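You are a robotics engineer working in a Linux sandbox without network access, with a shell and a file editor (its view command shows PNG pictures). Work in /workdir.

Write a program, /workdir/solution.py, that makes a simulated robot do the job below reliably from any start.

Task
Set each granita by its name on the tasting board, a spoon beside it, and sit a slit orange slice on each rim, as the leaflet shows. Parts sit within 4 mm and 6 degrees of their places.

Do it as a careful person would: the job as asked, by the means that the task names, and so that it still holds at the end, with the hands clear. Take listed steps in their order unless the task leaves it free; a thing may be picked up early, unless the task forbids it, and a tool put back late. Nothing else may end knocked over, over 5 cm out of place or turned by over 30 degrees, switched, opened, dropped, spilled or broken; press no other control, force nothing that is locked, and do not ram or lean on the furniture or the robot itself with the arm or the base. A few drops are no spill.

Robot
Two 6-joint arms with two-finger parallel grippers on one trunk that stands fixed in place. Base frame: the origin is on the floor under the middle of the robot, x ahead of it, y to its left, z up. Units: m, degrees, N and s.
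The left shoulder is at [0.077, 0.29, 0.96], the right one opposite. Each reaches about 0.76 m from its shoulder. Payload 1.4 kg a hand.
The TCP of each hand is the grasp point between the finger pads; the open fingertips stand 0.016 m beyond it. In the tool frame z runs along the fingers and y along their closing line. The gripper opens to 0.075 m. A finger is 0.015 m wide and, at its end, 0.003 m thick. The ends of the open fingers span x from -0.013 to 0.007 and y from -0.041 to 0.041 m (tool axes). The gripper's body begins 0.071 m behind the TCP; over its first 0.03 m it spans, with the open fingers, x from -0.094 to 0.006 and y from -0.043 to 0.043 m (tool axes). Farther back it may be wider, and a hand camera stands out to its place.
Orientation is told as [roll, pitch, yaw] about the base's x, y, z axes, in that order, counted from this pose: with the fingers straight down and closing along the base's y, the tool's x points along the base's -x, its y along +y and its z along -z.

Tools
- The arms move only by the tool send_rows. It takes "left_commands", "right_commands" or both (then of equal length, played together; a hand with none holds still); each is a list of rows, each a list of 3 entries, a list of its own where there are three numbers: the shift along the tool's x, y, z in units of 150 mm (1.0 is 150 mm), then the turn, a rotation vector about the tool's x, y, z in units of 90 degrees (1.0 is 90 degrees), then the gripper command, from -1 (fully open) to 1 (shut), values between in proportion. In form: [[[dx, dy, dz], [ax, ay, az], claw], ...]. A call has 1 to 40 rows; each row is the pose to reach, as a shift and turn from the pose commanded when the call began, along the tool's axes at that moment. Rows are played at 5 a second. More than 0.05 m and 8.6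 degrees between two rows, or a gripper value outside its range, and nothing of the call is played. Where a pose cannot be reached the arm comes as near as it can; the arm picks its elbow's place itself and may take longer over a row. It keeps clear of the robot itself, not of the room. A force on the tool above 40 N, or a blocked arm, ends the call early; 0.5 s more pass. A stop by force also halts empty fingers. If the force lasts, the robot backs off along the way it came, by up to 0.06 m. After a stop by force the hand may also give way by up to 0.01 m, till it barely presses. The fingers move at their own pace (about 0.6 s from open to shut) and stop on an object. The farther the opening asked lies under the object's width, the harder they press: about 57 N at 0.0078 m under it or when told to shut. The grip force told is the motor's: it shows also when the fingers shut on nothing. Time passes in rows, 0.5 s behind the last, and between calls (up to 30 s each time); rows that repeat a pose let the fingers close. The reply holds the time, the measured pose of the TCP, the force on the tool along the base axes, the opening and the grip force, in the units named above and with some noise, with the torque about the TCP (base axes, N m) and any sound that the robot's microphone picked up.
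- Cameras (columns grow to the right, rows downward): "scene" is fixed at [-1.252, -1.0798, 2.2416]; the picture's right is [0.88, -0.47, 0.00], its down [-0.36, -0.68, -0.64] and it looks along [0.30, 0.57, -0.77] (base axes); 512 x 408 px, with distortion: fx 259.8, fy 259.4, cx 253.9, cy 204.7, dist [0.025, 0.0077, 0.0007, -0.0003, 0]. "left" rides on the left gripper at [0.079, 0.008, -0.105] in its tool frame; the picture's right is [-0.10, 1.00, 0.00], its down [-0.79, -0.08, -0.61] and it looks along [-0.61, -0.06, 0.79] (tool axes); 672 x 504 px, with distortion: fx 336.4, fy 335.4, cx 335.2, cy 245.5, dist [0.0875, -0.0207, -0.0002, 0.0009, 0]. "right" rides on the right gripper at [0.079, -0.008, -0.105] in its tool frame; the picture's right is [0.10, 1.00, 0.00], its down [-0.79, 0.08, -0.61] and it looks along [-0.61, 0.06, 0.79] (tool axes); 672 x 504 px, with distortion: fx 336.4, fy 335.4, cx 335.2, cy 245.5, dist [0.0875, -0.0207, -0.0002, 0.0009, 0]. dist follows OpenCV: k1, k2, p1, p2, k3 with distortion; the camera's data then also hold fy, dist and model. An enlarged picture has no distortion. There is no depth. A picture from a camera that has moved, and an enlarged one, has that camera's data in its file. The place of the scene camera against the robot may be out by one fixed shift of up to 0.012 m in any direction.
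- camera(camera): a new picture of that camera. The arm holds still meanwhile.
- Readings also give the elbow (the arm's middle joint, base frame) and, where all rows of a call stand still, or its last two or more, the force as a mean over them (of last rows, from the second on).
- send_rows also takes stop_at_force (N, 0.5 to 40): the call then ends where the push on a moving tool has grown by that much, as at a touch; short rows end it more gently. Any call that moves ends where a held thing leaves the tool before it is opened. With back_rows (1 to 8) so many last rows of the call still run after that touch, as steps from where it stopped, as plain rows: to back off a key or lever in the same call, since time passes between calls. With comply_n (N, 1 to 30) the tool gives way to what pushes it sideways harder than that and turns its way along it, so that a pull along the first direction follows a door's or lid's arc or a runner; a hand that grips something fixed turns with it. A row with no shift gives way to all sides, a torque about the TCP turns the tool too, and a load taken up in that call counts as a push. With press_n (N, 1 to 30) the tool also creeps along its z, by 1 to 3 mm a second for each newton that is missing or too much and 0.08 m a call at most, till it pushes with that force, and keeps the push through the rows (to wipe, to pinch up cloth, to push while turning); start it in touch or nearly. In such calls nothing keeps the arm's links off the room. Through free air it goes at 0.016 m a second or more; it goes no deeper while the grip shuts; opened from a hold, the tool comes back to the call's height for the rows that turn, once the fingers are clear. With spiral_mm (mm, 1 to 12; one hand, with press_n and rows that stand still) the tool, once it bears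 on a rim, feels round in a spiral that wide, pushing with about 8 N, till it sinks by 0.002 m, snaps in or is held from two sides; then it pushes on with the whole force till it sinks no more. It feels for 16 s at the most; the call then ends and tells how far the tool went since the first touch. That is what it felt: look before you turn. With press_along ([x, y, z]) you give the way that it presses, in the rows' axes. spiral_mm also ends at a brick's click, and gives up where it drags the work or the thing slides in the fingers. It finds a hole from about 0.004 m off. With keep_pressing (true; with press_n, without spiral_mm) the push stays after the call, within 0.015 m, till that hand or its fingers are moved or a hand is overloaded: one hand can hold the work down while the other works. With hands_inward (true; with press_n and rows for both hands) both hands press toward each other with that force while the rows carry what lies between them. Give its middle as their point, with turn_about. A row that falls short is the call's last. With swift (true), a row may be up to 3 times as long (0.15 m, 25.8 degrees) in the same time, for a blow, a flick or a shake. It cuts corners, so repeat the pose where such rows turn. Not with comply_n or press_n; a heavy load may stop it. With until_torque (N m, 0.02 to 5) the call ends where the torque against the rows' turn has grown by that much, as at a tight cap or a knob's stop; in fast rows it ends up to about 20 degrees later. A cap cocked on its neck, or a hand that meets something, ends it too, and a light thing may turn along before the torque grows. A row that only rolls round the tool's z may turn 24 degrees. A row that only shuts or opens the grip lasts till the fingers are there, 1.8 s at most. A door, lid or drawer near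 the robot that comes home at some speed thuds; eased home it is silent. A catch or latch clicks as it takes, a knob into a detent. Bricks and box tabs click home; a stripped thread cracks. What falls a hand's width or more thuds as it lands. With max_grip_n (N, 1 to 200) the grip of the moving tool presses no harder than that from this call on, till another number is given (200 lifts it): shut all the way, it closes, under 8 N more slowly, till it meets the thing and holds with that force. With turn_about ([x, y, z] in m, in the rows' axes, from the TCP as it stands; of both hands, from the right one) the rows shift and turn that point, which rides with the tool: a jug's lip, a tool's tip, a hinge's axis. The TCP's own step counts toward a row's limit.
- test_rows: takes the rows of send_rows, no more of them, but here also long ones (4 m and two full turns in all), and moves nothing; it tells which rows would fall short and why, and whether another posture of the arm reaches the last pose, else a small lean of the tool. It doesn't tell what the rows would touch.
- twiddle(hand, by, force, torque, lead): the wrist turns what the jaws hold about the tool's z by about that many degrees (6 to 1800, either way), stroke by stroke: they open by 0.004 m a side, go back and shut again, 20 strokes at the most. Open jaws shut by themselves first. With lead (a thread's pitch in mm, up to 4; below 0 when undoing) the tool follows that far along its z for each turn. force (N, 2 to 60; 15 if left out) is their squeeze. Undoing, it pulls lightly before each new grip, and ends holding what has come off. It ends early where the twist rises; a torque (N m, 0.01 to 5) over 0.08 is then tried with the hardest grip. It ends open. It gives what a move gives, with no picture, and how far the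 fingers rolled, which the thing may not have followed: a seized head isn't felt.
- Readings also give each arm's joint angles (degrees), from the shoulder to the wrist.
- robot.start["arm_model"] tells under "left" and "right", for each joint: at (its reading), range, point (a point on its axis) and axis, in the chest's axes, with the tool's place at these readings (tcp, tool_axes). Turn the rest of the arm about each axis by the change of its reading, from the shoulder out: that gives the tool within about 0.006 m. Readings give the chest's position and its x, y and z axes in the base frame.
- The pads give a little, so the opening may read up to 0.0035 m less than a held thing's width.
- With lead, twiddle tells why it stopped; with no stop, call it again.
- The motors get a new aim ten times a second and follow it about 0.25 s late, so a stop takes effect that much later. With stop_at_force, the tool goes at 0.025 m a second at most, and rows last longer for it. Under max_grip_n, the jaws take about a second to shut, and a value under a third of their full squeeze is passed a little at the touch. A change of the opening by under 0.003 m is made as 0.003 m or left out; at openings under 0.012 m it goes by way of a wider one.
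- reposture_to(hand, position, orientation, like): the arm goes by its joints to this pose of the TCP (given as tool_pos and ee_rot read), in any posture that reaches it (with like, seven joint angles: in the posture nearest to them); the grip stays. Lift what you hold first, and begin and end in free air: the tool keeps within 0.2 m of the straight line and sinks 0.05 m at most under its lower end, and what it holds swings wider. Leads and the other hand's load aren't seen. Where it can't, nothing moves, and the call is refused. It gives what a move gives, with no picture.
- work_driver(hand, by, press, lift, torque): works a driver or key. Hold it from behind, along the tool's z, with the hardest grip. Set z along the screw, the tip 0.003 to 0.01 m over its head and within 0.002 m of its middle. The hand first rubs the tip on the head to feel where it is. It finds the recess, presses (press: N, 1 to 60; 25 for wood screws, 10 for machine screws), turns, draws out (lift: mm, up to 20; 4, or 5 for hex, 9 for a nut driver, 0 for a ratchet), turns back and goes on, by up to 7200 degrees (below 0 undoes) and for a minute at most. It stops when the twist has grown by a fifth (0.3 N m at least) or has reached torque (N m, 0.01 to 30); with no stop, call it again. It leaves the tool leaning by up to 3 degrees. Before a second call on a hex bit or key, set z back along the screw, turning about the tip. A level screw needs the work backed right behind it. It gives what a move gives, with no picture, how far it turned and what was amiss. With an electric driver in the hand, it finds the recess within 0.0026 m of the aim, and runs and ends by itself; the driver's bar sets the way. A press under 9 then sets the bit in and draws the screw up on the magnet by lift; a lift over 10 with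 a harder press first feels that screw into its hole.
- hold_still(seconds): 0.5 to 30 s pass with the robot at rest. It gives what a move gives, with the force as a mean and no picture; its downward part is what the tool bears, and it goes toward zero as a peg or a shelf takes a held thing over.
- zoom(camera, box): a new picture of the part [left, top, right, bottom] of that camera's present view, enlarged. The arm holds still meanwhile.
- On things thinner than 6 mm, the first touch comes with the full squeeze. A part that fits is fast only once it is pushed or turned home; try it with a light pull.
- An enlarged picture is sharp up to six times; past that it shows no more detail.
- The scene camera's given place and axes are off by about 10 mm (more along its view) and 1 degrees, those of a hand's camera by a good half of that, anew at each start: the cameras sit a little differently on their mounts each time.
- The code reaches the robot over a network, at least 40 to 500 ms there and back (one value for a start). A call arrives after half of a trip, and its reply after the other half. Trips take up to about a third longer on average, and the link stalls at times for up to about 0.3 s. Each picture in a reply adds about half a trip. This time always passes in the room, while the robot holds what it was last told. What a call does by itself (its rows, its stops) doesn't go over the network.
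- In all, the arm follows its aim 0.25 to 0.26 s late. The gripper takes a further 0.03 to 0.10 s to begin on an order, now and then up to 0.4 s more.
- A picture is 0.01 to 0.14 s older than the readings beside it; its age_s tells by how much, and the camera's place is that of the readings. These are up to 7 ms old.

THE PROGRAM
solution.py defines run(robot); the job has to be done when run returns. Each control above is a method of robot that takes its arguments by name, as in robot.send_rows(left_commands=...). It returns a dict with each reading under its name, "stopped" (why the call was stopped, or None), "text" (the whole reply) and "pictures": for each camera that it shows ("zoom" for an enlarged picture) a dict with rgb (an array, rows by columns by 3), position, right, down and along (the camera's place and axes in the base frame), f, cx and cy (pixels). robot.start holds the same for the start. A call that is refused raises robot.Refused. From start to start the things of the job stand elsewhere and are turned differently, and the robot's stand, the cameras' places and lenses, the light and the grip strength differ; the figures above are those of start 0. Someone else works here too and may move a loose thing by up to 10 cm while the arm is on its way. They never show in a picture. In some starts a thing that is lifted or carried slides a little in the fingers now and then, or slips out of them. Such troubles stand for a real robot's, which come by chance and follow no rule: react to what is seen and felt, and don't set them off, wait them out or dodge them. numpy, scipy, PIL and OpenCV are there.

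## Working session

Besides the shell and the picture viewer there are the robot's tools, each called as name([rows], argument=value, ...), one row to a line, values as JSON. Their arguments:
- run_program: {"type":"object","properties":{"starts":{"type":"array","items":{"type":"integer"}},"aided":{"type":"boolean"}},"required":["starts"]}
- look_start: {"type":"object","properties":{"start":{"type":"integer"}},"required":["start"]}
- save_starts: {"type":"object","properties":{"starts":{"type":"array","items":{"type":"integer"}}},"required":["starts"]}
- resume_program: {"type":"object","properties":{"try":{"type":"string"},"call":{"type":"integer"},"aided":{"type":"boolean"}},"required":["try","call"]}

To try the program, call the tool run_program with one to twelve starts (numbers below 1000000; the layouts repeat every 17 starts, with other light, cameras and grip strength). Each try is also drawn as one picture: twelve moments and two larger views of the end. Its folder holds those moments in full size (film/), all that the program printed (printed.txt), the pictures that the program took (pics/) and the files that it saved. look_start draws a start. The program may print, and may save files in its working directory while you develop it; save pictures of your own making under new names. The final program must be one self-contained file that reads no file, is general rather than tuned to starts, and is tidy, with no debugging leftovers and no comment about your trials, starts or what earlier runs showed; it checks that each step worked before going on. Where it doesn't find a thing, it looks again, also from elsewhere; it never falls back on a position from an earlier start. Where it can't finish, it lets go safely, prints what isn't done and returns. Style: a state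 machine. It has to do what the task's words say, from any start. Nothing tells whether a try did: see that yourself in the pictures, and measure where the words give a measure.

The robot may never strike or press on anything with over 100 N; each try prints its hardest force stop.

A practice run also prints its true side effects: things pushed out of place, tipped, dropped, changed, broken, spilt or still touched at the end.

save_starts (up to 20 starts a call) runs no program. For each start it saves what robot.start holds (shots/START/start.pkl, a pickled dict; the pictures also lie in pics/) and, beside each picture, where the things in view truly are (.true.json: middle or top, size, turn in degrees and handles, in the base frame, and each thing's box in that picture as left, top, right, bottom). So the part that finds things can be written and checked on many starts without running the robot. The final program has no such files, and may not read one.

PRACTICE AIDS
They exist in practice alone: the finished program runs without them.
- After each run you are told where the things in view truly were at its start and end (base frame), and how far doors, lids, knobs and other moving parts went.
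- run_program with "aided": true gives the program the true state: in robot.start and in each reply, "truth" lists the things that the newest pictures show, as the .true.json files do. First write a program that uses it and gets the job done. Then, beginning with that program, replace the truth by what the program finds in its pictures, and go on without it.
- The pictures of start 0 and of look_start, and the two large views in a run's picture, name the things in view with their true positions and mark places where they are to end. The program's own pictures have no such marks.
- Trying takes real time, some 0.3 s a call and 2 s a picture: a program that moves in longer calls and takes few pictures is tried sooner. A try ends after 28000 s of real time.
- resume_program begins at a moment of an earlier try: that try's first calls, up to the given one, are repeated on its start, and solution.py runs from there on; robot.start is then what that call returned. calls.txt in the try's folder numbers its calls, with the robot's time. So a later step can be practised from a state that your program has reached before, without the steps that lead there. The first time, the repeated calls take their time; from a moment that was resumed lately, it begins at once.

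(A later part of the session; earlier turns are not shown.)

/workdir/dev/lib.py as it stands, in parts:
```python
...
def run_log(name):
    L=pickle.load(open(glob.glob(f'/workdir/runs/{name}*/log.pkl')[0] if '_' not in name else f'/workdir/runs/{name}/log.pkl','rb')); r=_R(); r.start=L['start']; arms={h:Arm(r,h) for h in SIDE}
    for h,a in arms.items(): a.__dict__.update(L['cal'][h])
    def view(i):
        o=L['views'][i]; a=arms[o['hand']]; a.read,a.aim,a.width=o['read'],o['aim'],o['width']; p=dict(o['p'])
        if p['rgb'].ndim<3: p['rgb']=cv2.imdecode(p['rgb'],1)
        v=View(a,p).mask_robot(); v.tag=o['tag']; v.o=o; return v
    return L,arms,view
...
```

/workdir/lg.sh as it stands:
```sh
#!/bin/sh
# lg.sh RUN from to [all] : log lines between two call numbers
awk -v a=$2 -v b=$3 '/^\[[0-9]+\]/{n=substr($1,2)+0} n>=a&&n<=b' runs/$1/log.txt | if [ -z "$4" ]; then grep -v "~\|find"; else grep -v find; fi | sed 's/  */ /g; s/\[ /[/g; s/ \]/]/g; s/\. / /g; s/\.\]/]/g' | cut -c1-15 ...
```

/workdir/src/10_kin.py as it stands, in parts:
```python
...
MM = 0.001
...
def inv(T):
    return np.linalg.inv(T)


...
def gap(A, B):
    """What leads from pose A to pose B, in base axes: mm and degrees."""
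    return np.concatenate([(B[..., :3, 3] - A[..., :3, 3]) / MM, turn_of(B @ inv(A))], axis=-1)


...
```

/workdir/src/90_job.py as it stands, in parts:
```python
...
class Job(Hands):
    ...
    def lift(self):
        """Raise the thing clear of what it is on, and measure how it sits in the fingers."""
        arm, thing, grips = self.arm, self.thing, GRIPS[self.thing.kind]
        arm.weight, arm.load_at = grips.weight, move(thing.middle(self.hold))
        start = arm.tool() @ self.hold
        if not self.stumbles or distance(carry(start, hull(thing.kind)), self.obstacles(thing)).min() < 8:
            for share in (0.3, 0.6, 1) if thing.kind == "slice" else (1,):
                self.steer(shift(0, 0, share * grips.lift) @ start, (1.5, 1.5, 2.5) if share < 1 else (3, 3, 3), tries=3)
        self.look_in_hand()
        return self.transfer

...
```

```bash
cd /workdir && cat > t.py <<'E'
exec(open('/workdir/dev/lib.py').read())
np.set_printoptions(precision=1)
for run in ('016_start44','016_start34'):
    L,arms,view=run_log(run); M=L['moves']; n=0
    for i,m in enumerate(M):
        if m['tag']=='put spoon' and m['learn']==0 and n<6:
            n+=1; a=arms[m['hand']]; T=a.tool; g=lambda q:gap(T(m['goal']),T(q))[:3]
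            f=[f for f in L['fits'] if f['who']=='inspect' and L['views'][f['views'][0]]['call']>m['call']][0]
            print(m['call'],m['hand'][0],'from',g(m['before']),'to',g(m['after']),'opened',g(M[i+1]['before']),'up',g(M[i+1]['after']),'dq',(m['goal']-m['before'])[1:4],'err',(m['after']-m['goal'])[1:4],'sag',m['sag'][1:4],'fr',m['friction'][1:4],'y%.1f'%((inv(L['board'])@f['pose'])[1,3]/MM))
E
python3 t.py | sed 's/  */ /g; s/\[ /[/g'
```

```text
121 l from [-0.6 0.5 5.8] to [0.3 0.6 0.7] opened [1.3 0.8 0.4] up [0.4 0.5 4.6] dq [0.3 0.8 -1.4] err [0.4 -1.1 0.8] sag [-0.4 0.1 0. ] fr [2. 0.7 1.5] y0.6
163 l from [0.7 0. 4. ] to [0.2 -1.2 -1. ] opened [-0.1 -1.9 -1.3] up [-2.3 -0.1 -1.3] dq [0.3 0.3 -0.5] err [0.2 -0.2 -0.2] sag [-0.6 0.6 -0.6] fr [2.1 0.6 1.1] y3.6
201 l from [0.6 0.3 5. ] to [-0.7 -0.2 -0.3] opened [-0.7 -0.4 -0.5] up [-2.5 1.4 1. ] dq [0.6 -0.3 -0. ] err [-0.1 0.1 0.1] sag [-0.7 0.8 -0.7] fr [2.1 0.7 1.4] y0.1
245 r from [0.3 0.2 5.4] to [3.8 1.8 -1. ] opened [3.5 0.3 -2. ] up [2.6 0.5 1.4] dq [0.1 1.2 -1.5] err [0.5 -0.2 -1.3] sag [-0.6 0.5 -0.2] fr [1.8 0.8 1.4] y4.1
293 r from [-0.9 -1.1 1.2] to [-0.3 -0.3 -1.1] opened [1.3 1.3 0.2] up [2.9 1.4 7.7] dq [0.3 -0.2 -0.3] err [0. 0.3 -0.3] sag [-0.3 0.3 -0.1] fr [2.1 1. 1.1] y5.7
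331 r from [0.6 0.7 5.7] to [1.1 -1.4 0.7] opened [1.4 -2.3 1.1] up [2.5 -1.1 8.6] dq [0.4 0.4 -0.7] err [-0.1 0.1 -0.3] sag [-0.5 -0.2 -0.3] fr [2.1 1. 1.3] y4.4
135 r from [-2.2 -1. 2.7] to [-0. 0.4 0.6] opened [0.6 0.8 0.3] up [-2.2 -1. 0.6] dq [0.3 0.3 -1.3] err [0.1 -0.4 0.4] sag [-0.1 -0.1 0.1] fr [1.9 0.7 1.3] y1.7
168 r from [0.3 -0.4 4.3] to [0.1 0. 0.4] opened [-0. 0.1 0.1] up [0.4 0.4 9.3] dq [0.4 0.3 -0.7] err [-0.1 0.1 -0.1] sag [-0.4 -0.1 -0.1] fr [2.1 1.2 1.2] y1.8
203 r from [-0.1 0. 3.3] to [0.6 0.4 -0. ] opened [0.5 1.4 -0.1] up [-0.7 1.3 4.8] dq [0.3 0.3 -0.6] err [0. -0. -0.1] sag [-0.2 -0.2 -0.1] fr [1.9 1.2 1.3] y2.9
236 r from [-0.7 -0.6 4.4] to [-1.7 -0.1 -0.1] opened [-1.5 -0.9 0.1] up [-2.8 -0.9 6.3] dq [0.4 0.4 -1.2] err [-0.2 0.4 0.1] sag [-0.4 -0.1 -0.1] fr [2.1 1.2 1.2] y0.5
316 r from [-0.7 0.1 3.8] to [-1.9 -0.5 0.6] opened [-0.1 1.7 9.7] up [0.3 1.9 16.7] dq [-0.1 1. -1. ] err [-0. -0.3 0.8] sag [0.2 -0.6 1. ] fr [2.1 0.9 0.9] y0.8
```

```bash
cd /workdir && ./lg.sh 016_start44 925 1027 | grep -v "^\[\|put board\|==>" | sed 's/look_in_hand/hand/'; ./lg.sh 016_start44 1174 1300 all | grep -v "~ grasp"; ./lg.sh 016_start44 435 446 all; ./lg.sh 016_start37 310 385 all | grep -v "take_st\|known"|tail -22; grep -h MOVED runs/016*/log.txt | sort | uniq -c | head -20
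```

```text
 hand glass [185] m0.60 s0.83 [-0.3 -0.1 -0.1 0 0.2 -0] [452.1 -188.5 51.7] yaw67.7 tilt0.4 | true [451 -191 48] y132 t1
 inspect glass [186, 187] m0.65 s0.95 [-1.1 0.2 -0.6 -0 0.3 -0] [452.5 -188.1 37.7] yaw67.7 tilt0.4 | true [452 -191 35] y131 t0
 inspect glass [188, 189] m0.66 s0.96 [0.1 -0.4 0.1 -0.1 -0 -0] [452.8 -188 37.7] yaw67.7 tilt0.4 | true [452 -191 35] y131 t0
 grasp glass [190] m0.57 s0.78 [1.4 -0.9 0.3 -0 -0.4 0] [454 -187.4 38.1] yaw67.7 tilt0.7 | true [452 -191 35] y131 t0
 grip w3.5 f29.1
 hand glass [191] m0.63 s0.84 [6 0.6 1.3 0.8 -1.8 0] [453.1 -184.9 63.3] yaw67.8 tilt2.2 | true [454 -187 59] y123 t1
 hand glass [192] m0.52 s0.80 [0.4 -1.1 -5.6 -1.5 1 0] [32.6 18.6 57.7] yaw96.1 tilt1.6 | true [36 15 53] y149 t2
!!! Setback('the board is not where it was seen')
 hand glass [193] m0.56 s0.81 [-0.1 0.1 0.3 0.3 -0.4 0] [32.9 18.2 86.9] yaw96.3 tilt0.9 | true [36 12 82] y150 t2
 hand glass [194] m0.58 s0.80 [-0.3 0.3 -0 0 0.5 0] [33.7 16.6 64.2] yaw95.9 tilt0.9 | true [36 14 60] y149 t2
!!! Setback('the board is not where it was seen')
 hand glass [195] m0.58 s0.81 [0.2 0.1 -0 0.1 -0.1 0] [33.6 16.6 64.2] yaw95.9 tilt0.8 | true [36 13 60] y149 t2
 hand glass [196] m0.57 s0.80 [-0.5 -0.4 -0 -0.3 0.1 0] [34.7 17.3 62.8] yaw96.1 tilt0.5 | true [36 14 58] y149 t2
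!!! Setback('the board is not where it was seen')
 hand glass [197] m0.61 s0.81 [0.2 0.2 -0.1 0.2 -0.3 0] [34.7 17.2 62.7] yaw96.1 tilt0.2 | true [36 14 58] y149 t2
 hand glass [198] m0.67 s0.81 [-0.5 -0.4 -0.1 -0.3 0.4 0] [452.7 -188.9 50.8] yaw67.6 tilt0.8 | true [451 -192 46] y120 t2
 inspect glass [199, 200] m0.67 s0.96 [-1.4 -0.2 0 0.1 0.1 0] [452.6 -189.4 37.7] yaw67.7 tilt0.3 | true [452 -192 35] y120 t0
 inspect glass [201, 202] m0.65 s0.96 [0 -0.4 0 -0.1 -0 -0] [452.8 -189.5 37.8] yaw67.7 tilt0.4 | true [452 -192 35] y120 t0
 grasp glass [203] m0.54 s0.78 [1.5 -1.3 0.6 -0.1 -0.3 0] [454.4 -188.8 38.4] yaw67.7 tilt0.6 | true [452 -192 35] y120 t0
 grip w3.5 f29.5
 hand glass [204] m0.58 s0.83 [4.5 0 0.7 0.7 -1.1 0] [454.5 -185.3 63.5] yaw67.7 tilt1.4 | true [456 -188 59] y112 t0
!!! Setback('the right arm was stopped: stopped in row 9 (right hand): the held thing left the tool; the commanded pose is now the measured one')
[1174] pick glass the coffee glass right
 grasp glass [237] m0.59 s0.64 [1.3 -1.2 2.4 -0.2 0.2 -0] [30.8 21.5 55.8] yaw112.0 tilt4.9 | true [33 17 51] y43 t5
 grip w2.3 f29.4
[1192] lift glass
!!! Setback('the right arm was stopped: stopped in row 9 (right hand): the arm was blocked; the commanded pose is now the measured one')
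[1193] recover glass
[1193] lift glass
[435] pick spoon the coffee spoon right
 ~ grasp [-0.7 0.1 -1.2] > [-0.7 0.1 -1.2] [-0 0.1 0.1] 0
 grasp spoon [98] m0.86 s0.91 [-0.1 -0.7 0.2 0 0 -0.1] [216.8 -193.9 0.4] yaw81.0 tilt1.1 | true [216 -194 0] y81 t2
 ~ grasp [-0.1 -1.5 -1.7] > [-0 -0.2 0.2] [0.3 0.3 0.2] 1
 ~ grasp [0.5 -0.1 0.3] > [0.5 -0.1 0.3] [0.2 0.1 0] 0
 grip w3.9 f24.1
[444] lift spoon
!!! Setback('the right arm was stopped: stopped in row 7 (right hand): the held thing left the tool; the commanded pose is now the measured one')
[445] recover spoon
 ~ let_go [-0.5 0.2 0.2] > [-0.5 0.2 0.2] [-0.1 0.2 0] 0
[313] choose spoon
 MOVED passion fruit granita [37 -58 0]
 inspect glass [75, 76] m0.47 s0.95 [-0.3 2.5 0.4 0.3 -0.3 -0] [338.7 -221.7 35.3] yaw86.9 tilt0.2 | true [398.7 -188.1 35] y-19 t0
 inspect glass [75, 76, 77] m0.36 s0.97 [-0.1 2.3 0.4 0.4 -0.4 -0] [338.9 -221.6 35.3] yaw86.9 tilt0.3 | true [398.7 -188.1 35] y-19 t0
!!! Setback('a glass is not where it was expected')
[321] recover glass
 fitted board [80, 87, 83, 90] m0.85 s0.71 [0.4 -0.5 -0.4 0 0 -0] 
 inspect rail [94, 95] m0.79 s0.95 [-1 -0.9 -2.2 0.2 0.2 -0.1] [-106.3 -199.1 -0.6] yaw173.3 tilt0.4 | true [-107.6 -199.6 -1] y-7 t0
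[361] choose glass
 inspect glass [96, 97] m0.69 s1.00 [-0.4 1.7 1.4 0.4 0.1 -0] [398.6 -187.7 35.8] yaw86.9 tilt0.2 | true [398.7 -188.1 35] y-19 t0
[367] pick glass the passion fruit glass right
 ~ grasp [-1 3.1 -1.5] > [-0.6 0.1 -0.4] [-0.3 -0.1 -0.8] 1
 grasp glass [98] m0.48 s0.45 [-1 1.3 1.3 0.1 0.1 0] [397.2 -187.9 37.2] yaw62.9 tilt0.2 | true [398.7 -188.1 35] y-19 t0
 ~ grasp [-1.3 -0.4 -4.3] > [-0.5 0.4 0] [0.2 0.1 0] 1
 ~ grasp [2.7 -0.3 6.2] > [4 -0.2 6] [-0.3 -0.9 0.7] 7
 grip w0.0 f25.2
!!! Setback('the fingers missed a glass')
[384] recover glass
 MOVED passion fruit granita [-4 -7 0]
 ~ let_go [-3.6 0.7 -5.7] > [0 0.8 -0.5] [0.1 0.2 0.1] 1
      1    MOVED coffee granita [-6.  2. -2.]
      1    MOVED coffee granita [3. 0. 2.]
      1    MOVED mint granita [-33. -39.   0.]
      1    MOVED passion fruit granita [ 37. -58.   0.]
      1    MOVED passion fruit granita [-3. -2. -1.]
      1    MOVED passion fruit granita [-4. -7.  0.]
      1    MOVED passion fruit granita [5. 2. 2.]
      1    MOVED raspberry granita [ 3. -1.  1.]
      1    MOVED raspberry granita [-6. -3. -3.]
      1    MOVED raspberry granita [-8. -8. -3.]
      1    MOVED raspberry granita [5. 2. 3.]
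      1    MOVED raspberry granita [5. 4. 3.]
```

```bash
cd /workdir && wc -l src/*.py dev/*.py && cat src/10_kin.py src/20_arm.py
```

```text
   151 src/10_kin.py
   205 src/20_arm.py
   209 src/30_view.py
   143 src/40_shapes.py
    91 src/50_calib.py
   219 src/60_locate.py
   149 src/70_space.py
   132 src/75_plan.py
   181 src/80_cell.py
   109 src/85_hands.py
   266 src/90_job.py
    64 dev/ba.py
    37 dev/ba2.py
    11 dev/cal.py
    19 dev/det.py
     9 dev/det2.py
    22 dev/e1.py
    29 dev/e2.py
    32 dev/e3.py
    26 dev/e4.py
    59 dev/e5.py
    43 dev/e6.py
    31 dev/e7.py
     4 dev/ed.py
     4 dev/exp.py
    38 dev/expl.py
    19 dev/f2.py
    17 dev/f3.py
    21 dev/f4.py
    10 dev/f5.py
    49 dev/fake.py
    17 dev/feas.py
    56 dev/fing.py
    13 dev/free.py
    35 dev/gb.py
    30 dev/geo.py
    32 dev/geo2.py
    48 dev/hyp.py
    13 dev/id.py
    67 dev/kin.py
   134 dev/kin_old.py
    58 dev/lib.py
    82 dev/log.py
    10 dev/meas.py
    19 dev/res.py
    34 dev/tools.py
     2 dev/who.py
    26 dev/x1.py
  3075 total
import collections
import functools
import itertools

import cv2
import numpy as np
from scipy import linalg, ndimage, optimize
from scipy.sparse import csgraph
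from scipy.spatial.transform import Rotation

MM = 0.001
UP = np.array([0.0, 0.0, 1.0])


class Setback(Exception):
    """A step did not work; the state machine looks again and retries."""


# ---------------------------------------------------------------- frames (one or an array of them)

def unit(v):
    v = np.asarray(v, float)
    return v / np.maximum(np.linalg.norm(v, axis=-1, keepdims=True), 1e-12)


def shift(x, y, z):
    T = np.zeros(np.broadcast(x, y, z).shape + (4, 4)) + np.eye(4)
    T[..., 0, 3], T[..., 1, 3], T[..., 2, 3] = x, y, z
    return T


def spin(i, j, degrees):
    a = np.radians(degrees)
    T = np.zeros(a.shape + (4, 4)) + np.eye(4)
    T[..., i, i] = T[..., j, j] = np.cos(a)
    T[..., j, i], T[..., i, j] = np.sin(a), -np.sin(a)
    return T


def rx(degrees):
    return spin(1, 2, degrees)


def ry(degrees):
    return spin(2, 0, degrees)


def rz(degrees):
    return spin(0, 1, degrees)


def move(v):
    return shift(*np.moveaxis(np.asarray(v, float), -1, 0))


def inv(T):
    return np.linalg.inv(T)


def carry(T, points):
    """Points of a frame in its parent's axes; an array of frames carries a list of points each."""
    if T.ndim == 2:
        return np.asarray(points, float) @ T[:3, :3].T + T[:3, 3]
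    return np.asarray(points, float) @ np.swapaxes(T[..., :3, :3], -1, -2) + T[..., None, :3, 3]


def twist(v):
    """Pose from a shift in mm and a rotation vector in degrees."""
    T = np.eye(4)
    T[:3, :3], T[:3, 3] = cv2.Rodrigues(np.radians(np.asarray(v[3:6], float)))[0], np.asarray(v[:3]) * MM
    return T


def turn_of(T):
    return Rotation.from_matrix(T[..., :3, :3]).as_rotvec(degrees=True)


def gap(A, B):
    """What leads from pose A to pose B, in base axes: mm and degrees."""
    return np.concatenate([(B[..., :3, 3] - A[..., :3, 3]) / MM, turn_of(B @ inv(A))], axis=-1)


def nudge(T, v):
    """A pose shifted, and turned about its own origin, in base axes; the reverse of gap."""
    return move(T[:3, 3]) @ twist(v) @ move(-T[:3, 3]) @ T


def swung(T, axis, degrees):
    """A pose turned about another frame's z."""
    return axis @ rz(degrees) @ inv(axis) @ T


def bearing(v):
    return np.degrees(np.arctan2(v[..., 1], v[..., 0]))


def wrap(a):
    return (a + 180) % 360 - 180


def combinations(*ranges):
    return [axis.ravel().astype(float) for axis in np.meshgrid(*ranges, indexing="ij")]


# ---------------------------------------------------------------- kinematics

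SIDE = {"left": 1.0, "right": -1.0}
DOWN = np.diag([-1.0, 1.0, -1.0, 1.0])
JOINT_LOW = np.array([-140, -88, 20, -88, -88, -118.0])
JOINT_HIGH = np.array([140, 118, 175, 88, 88, 118.0])
UPPER_ARM, FOREARM, WRIST = 0.264, np.array([0.245, 0, 0.06]), 0.074
HAND = np.array([0.044, 0, 0.1663])


def shoulder(hand):
    return np.array([0.06, 0.3 * SIDE[hand], 0.96])


def links(hand, q):
    """Frames at the elbow, the forearm's end, the wrist and the tool."""
    q = np.moveaxis(np.asarray(q, float), -1, 0)
    elbow = move(shoulder(hand)) @ rz(q[0]) @ shift(0.02, 0, 0) @ ry(q[1]) @ shift(0, 0, UPPER_ARM)
    end = elbow @ ry(q[2] - 90) @ shift(*FOREARM)
    wrist = end @ ry(q[3] - 90) @ shift(0, 0, -WRIST)
    return elbow, end, wrist, wrist @ rx(q[4]) @ rz(q[5]) @ DOWN @ shift(*HAND)


def forward(hand, q):
    return links(hand, q)[3]


def inverse(hand, T):
    """Elbow-up joint angles for tool poses; beyond its length the arm comes out straight."""
    w = T[..., :3, 3] - T[..., :3, :3] @ HAND - shoulder(hand)
    swing = bearing(w)
    M = rz(-swing) @ T @ DOWN
    pitch = np.arctan2(M[..., 0, 2], M[..., 2, 2])
    out = np.hypot(w[..., 0], w[..., 1]) - 0.02 + WRIST * np.sin(pitch)
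    high = w[..., 2] + WRIST * np.cos(pitch)
    fore = np.linalg.norm(FOREARM)
    bend = np.arccos(np.clip((out ** 2 + high ** 2 - UPPER_ARM ** 2 - fore ** 2) / (2 * UPPER_ARM * fore), -1, 1))
    lift = np.arctan2(out, high) - np.arctan2(fore * np.sin(bend), UPPER_ARM + fore * np.cos(bend))
    elbow = bend + np.arctan2(FOREARM[2], FOREARM[0])
    return wrap(np.degrees(np.stack([
        np.radians(swing), lift, elbow, pitch + np.pi - lift - elbow,
        np.arcsin(np.clip(-M[..., 1, 2], -1, 1)), np.arctan2(M[..., 1, 0], M[..., 1, 1])], axis=-1)))


def jacobian(hand, q, point):
    """Motion of a frame on the tool (mm, degrees) per degree of each joint."""
    return gap(forward(hand, q) @ point, forward(hand, q + 0.01 * np.eye(6)) @ point).T / 0.01


# ---------------------------------------------------------------- one arm

OPEN = 0.075
WORKING = np.array([0, 50, 60, 40, 0, 0.0])              # a posture in the middle of the work
FRICTION = np.array([0.6, 1.8, 1.2, 1.4, 1.35, 0.9])     # degrees that a moving joint trails its aim
WIND_UP = np.array([0.43, 0.06, 0.06, 0.05, 0.15, 0.1])  # share of a motor's lag by which its gears wind up
GIVE = np.array([0.7, 0.7, 0.7, 5.7, 5.7, 5.7])          # degrees that a joint gives way per N m


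class Arm:
    """Moves a soft arm by joint angles, making up for friction, sag and reading errors."""

    def __init__(self, robot, hand):
        self.robot, self.hand = robot, hand
        self.offset, self.gain, self.droop = np.zeros(6), np.zeros(6), 0.0
        self.wind_up, self.base = WIND_UP, np.eye(4)
        self.friction = FRICTION.copy()
        self.sag = np.zeros(6)       # lead of the aim that is neither friction nor load
        self.way = np.zeros(6)       # direction in which each joint was last sent
        self.weight, self.load_at = 0.0, np.eye(4)
        self.opening = OPEN
        self.take(robot.start)
        self.aim = self.read.copy()
        self.told_mounts = [inv(forward(hand, self.read)) @ camera_pose(robot.start["pictures"][hand])]
        self.mount = self.told_mounts[0]

    def take(self, reply):
        """Keep a reply's readings; the tool's pose sharpens the rounded joint angles."""
        s, a = SIDE[self.hand], reply[self.hand + "_joint angles"]
        self.read = np.array([-s * a[0], a[1], a[3], a[4], s * (a[5] - 90), s * a[6]])
        roll, pitch, yaw = reply[self.hand + "_ee_rot"]
        self.sharpen(move(reply[self.hand + "_tool_pos"]) @ rz(yaw) @ ry(pitch) @ rx(roll) @ DOWN, np.eye(4), 0.04)
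        self.width, self.squeeze = reply[self.hand + "_gripper_width"], reply[self.hand + "_finger_force"]

    def sharpen(self, told, point, spread):
        weight = 1 / np.array([0.15, 0.15, 0.15, 0.06, 0.06, 0.06])
        J = jacobian(self.hand, self.read, point) * weight[:, None]
        miss = gap(forward(self.hand, self.read) @ point, told) * weight
        self.read = self.read + np.linalg.solve(J.T @ J + np.eye(6) / spread ** 2, J.T @ miss)

    def picture(self, box=None):
        """A picture, whole or enlarged; the camera pose that it tells brings the readings up to date."""
        if box is None:
            picture = self.robot.camera(camera=self.hand)["pictures"][self.hand]
        else:
            picture = self.robot.zoom(camera=self.hand, box=box)["pictures"]["zoom"]
        told = camera_pose(picture)
        self.told_mounts.append(inv(forward(self.hand, self.read)) @ told)
        self.sharpen(told, np.median(self.told_mounts, axis=0), 0.15)
        return picture

    def lag(self):
        return np.clip(self.aim - self.read, -FRICTION, FRICTION)

    def error(self, q):
        """True joint angles less their readings, in a posture."""
        droop = self.droop * np.sin(np.radians(q[..., 1:4].sum(axis=-1, keepdims=True)))
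        return self.offset + self.gain * np.sin(np.radians(q - WORKING)) + droop * [0, 0, 0, 1, 0, 0]

    def true_joints(self, read, lag):
        return read + self.error(read) - self.wind_up * lag

    def joints(self):
        return self.true_joints(self.read, self.lag())

    def tool(self, q=None):
        return self.base @ forward(self.hand, self.joints() if q is None else q)

    def solve(self, T):
        return inverse(self.hand, inv(self.base) @ T)

    def spare(self, q):
        """Degrees that each joint has left to its nearer end, by its true angle and by its reading."""
        read = q - self.error(q)
        return np.minimum(np.minimum(q, read) - JOINT_LOW, JOINT_HIGH - np.maximum(q, read))

    def reposture(self, q):
        """Go through free air to a posture; afterwards the commanded pose is known."""
        s, aim = SIDE[self.hand], np.clip(q - self.error(q), JOINT_LOW + 1, JOINT_HIGH - 1)
        T = forward(self.hand, aim)
        like = np.array([-s * aim[0], aim[1], 0, aim[2], aim[3], 90 + s * aim[4], s * aim[5]])
        self.way = np.sign(aim - self.read)
        self.finish(self.robot.reposture_to(
            hand=self.hand, position=T[:3, 3].tolist(), like=like.tolist(),
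            orientation=Rotation.from_matrix((T @ DOWN)[:3, :3]).as_euler("xyz", degrees=True).tolist()), aim)

    def finish(self, reply, aim):
        self.take(reply)
        self.aim = self.read.copy() if reply["stopped"] else aim
        if reply["stopped"]:
            raise Setback(f"the {self.hand} arm was stopped: {reply['stopped']}")
        if np.abs(self.aim - self.read).max() > 10:
            raise Setback(f"the {self.hand} arm did not get where it was sent")

    def play(self, aims, openings=None, **options):
        """Send joint aims as rows, with steps split where a row would be too long."""
        openings = [self.opening] * len(aims) if openings is None else openings
        steps, last = [], self.aim
        for aim, opening in zip(np.clip(aims, JOINT_LOW + 0.5, JOINT_HIGH - 0.5), openings):
            d = gap(forward(self.hand, last), forward(self.hand, aim))
            n = int(max(np.linalg.norm(d[:3]) / 46, np.linalg.norm(d[3:]) / 7.6)) + 1
            steps += [(last + (aim - last) * k / n, opening) for k in range(1, n + 1)]
            last = aim
        while steps:
            base, rows = inv(forward(self.hand, self.aim)), []
            for aim, opening in steps[:40]:
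                D = base @ forward(self.hand, aim)
                rows.append([(D[:3, 3] / 0.15).tolist(), (turn_of(D) / 90).tolist(),
                             float(np.clip(1 - 2 * opening / OPEN, -1, 1))])
                if np.linalg.norm(turn_of(D)) > 80:
                    break
            aim, self.opening = steps[len(rows) - 1]
            steps = steps[len(rows):]
            self.finish(self.robot.send_rows(**{self.hand + "_commands": rows}, **options), aim)

    def aim_for(self, q, way):
        """The aim that holds a posture against sag and load, and leads it by so much of the friction."""
        lever = jacobian(self.hand, q, self.load_at)[2] * MM * np.degrees(1) if self.weight else 0
        leaning = [1, 0.65 + 0.5 * np.sin(np.radians(q[1])), 1, 1, 1, 1]
        return q - self.error(q) + self.sag + self.weight * lever * GIVE + way * self.friction * leaning

    def follow(self, path, learn=0.0, urge=0.0):
        """Run along true joint angles, one per row; learn is how far to trust the end for the next move."""
        path = np.vstack([self.joints(), path])
        busy = np.abs(path - path[0]).max(axis=0) > 0.04
        aims = []
        for before, q in zip(path, path[1:]):
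            self.way = np.where(busy & (np.abs(q - before) > 0.003), np.sign(q - before), self.way)
            aims += [self.aim_for(before, 0.6 * self.way)] * (not aims)
            aims.append(self.aim_for(q, self.way * np.where(busy, 1 + urge, 0.6)))
        self.play(aims + aims[-1:])
        moved = busy & (np.abs(self.joints() - path[0]) > 0.05)
        extra = np.clip(self.aim - self.aim_for(self.joints(), self.way), -0.8, 0.8) * moved * learn
        self.sag += 0.7 * extra
        self.friction = np.clip(self.friction + 0.3 * self.way * extra, 0.5 * FRICTION, 1.6 * FRICTION)
        return busy & ~moved

    def sweep(self, knots, speed=30.0, learn=0.3):
        """Pass through close-set postures at an even pace in mm a row, easing in and out."""
        knots = np.vstack([self.joints(), knots])
        tools = forward(self.hand, knots)
        steps = gap(tools[:-1], tools[1:])
        along = np.r_[0, np.cumsum(1e-6 + np.max([
            np.linalg.norm(steps[:, :3], axis=1), 5 * np.linalg.norm(steps[:, 3:], axis=1),
            0.2 * speed * np.abs(np.diff(knots, axis=0)).max(axis=1)], axis=0))]
        n = int(along[-1] / speed + min(3, along[-1] / 4)) + 1
        pace = np.minimum(1, np.minimum(np.arange(1, n + 1) / 3, (np.arange(n, 0, -1) / 4) ** 1.5))
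        at = np.cumsum(pace) / pace.sum() * along[-1]
        self.sag *= 0.5 + 0.5 * np.exp(-along[-1] / 200)
        self.follow(np.array([np.interp(at, along, j) for j in knots.T]).T, learn)

    def line(self, A, B):
        """Postures along the direct way between two tool poses, which curves round the shoulder."""
        axis = move(shoulder(self.hand))
        round_by = wrap(bearing((inv(axis) @ B)[:3, 3]) - bearing((inv(axis) @ A)[:3, 3]))
        d, rest = gap(A, B), gap(A, swung(B, axis, -round_by))
        shares = np.linspace(0, 1, int(max(np.linalg.norm(d[:3]) / 10, np.linalg.norm(d[3:]) / 4)) + 2)[1:]
        return self.solve(swung(np.array([nudge(A, rest * share) for share in shares]), axis, round_by * shares))

    def glide(self, T, speed=8.0, learn=0.6):
        knots = self.line(self.tool(), T)
        if self.spare(knots[-1]).min() < -1:
            raise Setback(f"the way is beyond the {self.hand} arm's reach")
        self.sweep(knots, speed, learn)

    def settle(self, goal, within=(0.8, 0.8, 0.8), turn=1.2, point=np.eye(4), axes=np.eye(4), tries=7):
        """Nudge as few joints as will do until a frame on the tool is at its goal, within mm along axes."""
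        weight = linalg.block_diag(axes[:3, :3].T / np.c_[list(within)], np.eye(3) / turn)
        used = np.array(list(itertools.product((0, 1), repeat=6))[1:])
        urge = np.zeros(6)
        for _ in range(tries):
            q = self.joints()
            miss = weight @ gap(self.tool() @ point, goal)
            if np.abs(miss).max() < 1:
                break
            J = weight @ jacobian(self.hand, q, point)
            K = np.swapaxes(J * used[:, None], 1, 2)
            steps = np.linalg.solve(K @ J * used[:, None] + 0.03 * np.eye(6), (K @ miss)[..., None])[..., 0]
            costs = np.sum((miss - steps @ J.T) ** 2, axis=1) + used @ (0.1 * np.linalg.norm(J, axis=0)) ** 2
            step = steps[np.argmin(costs + 1e3 * (np.abs(steps).max(axis=1) < 0.06))]
            urge = urge * (np.sign(step) == self.way)
            stuck = self.follow([q + 0.6 * step, q + step], 0.8, urge)
            urge = (urge + 0.1) * stuck
        return np.abs(weight @ gap(self.tool() @ point, goal)).max()

    def jaws(self, opening, rows=1):
        """Set the fingers' opening, in several rows to let go gently; the joints rest meanwhile."""
        self.play([self.aim_for(self.joints(), 0.4 * self.way)] * (rows + 1),
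                  list(np.linspace(self.width, opening, rows + 1)[1:]) + [opening])

    def grip(self, force):
        self.play([self.aim_for(self.joints(), 0.4 * self.way)])
        self.play([self.aim] * 4, [0.0] * 4, max_grip_n=force)

    def holds(self):
        return self.opening == 0 and self.width > 0.0009 and self.squeeze > 0.8


def camera_pose(picture):
    U, _, V = np.linalg.svd(np.c_[picture["right"], picture["down"], picture["along"]])
    T = move(picture["position"])
    T[:3, :3] = U @ V
    return T
```

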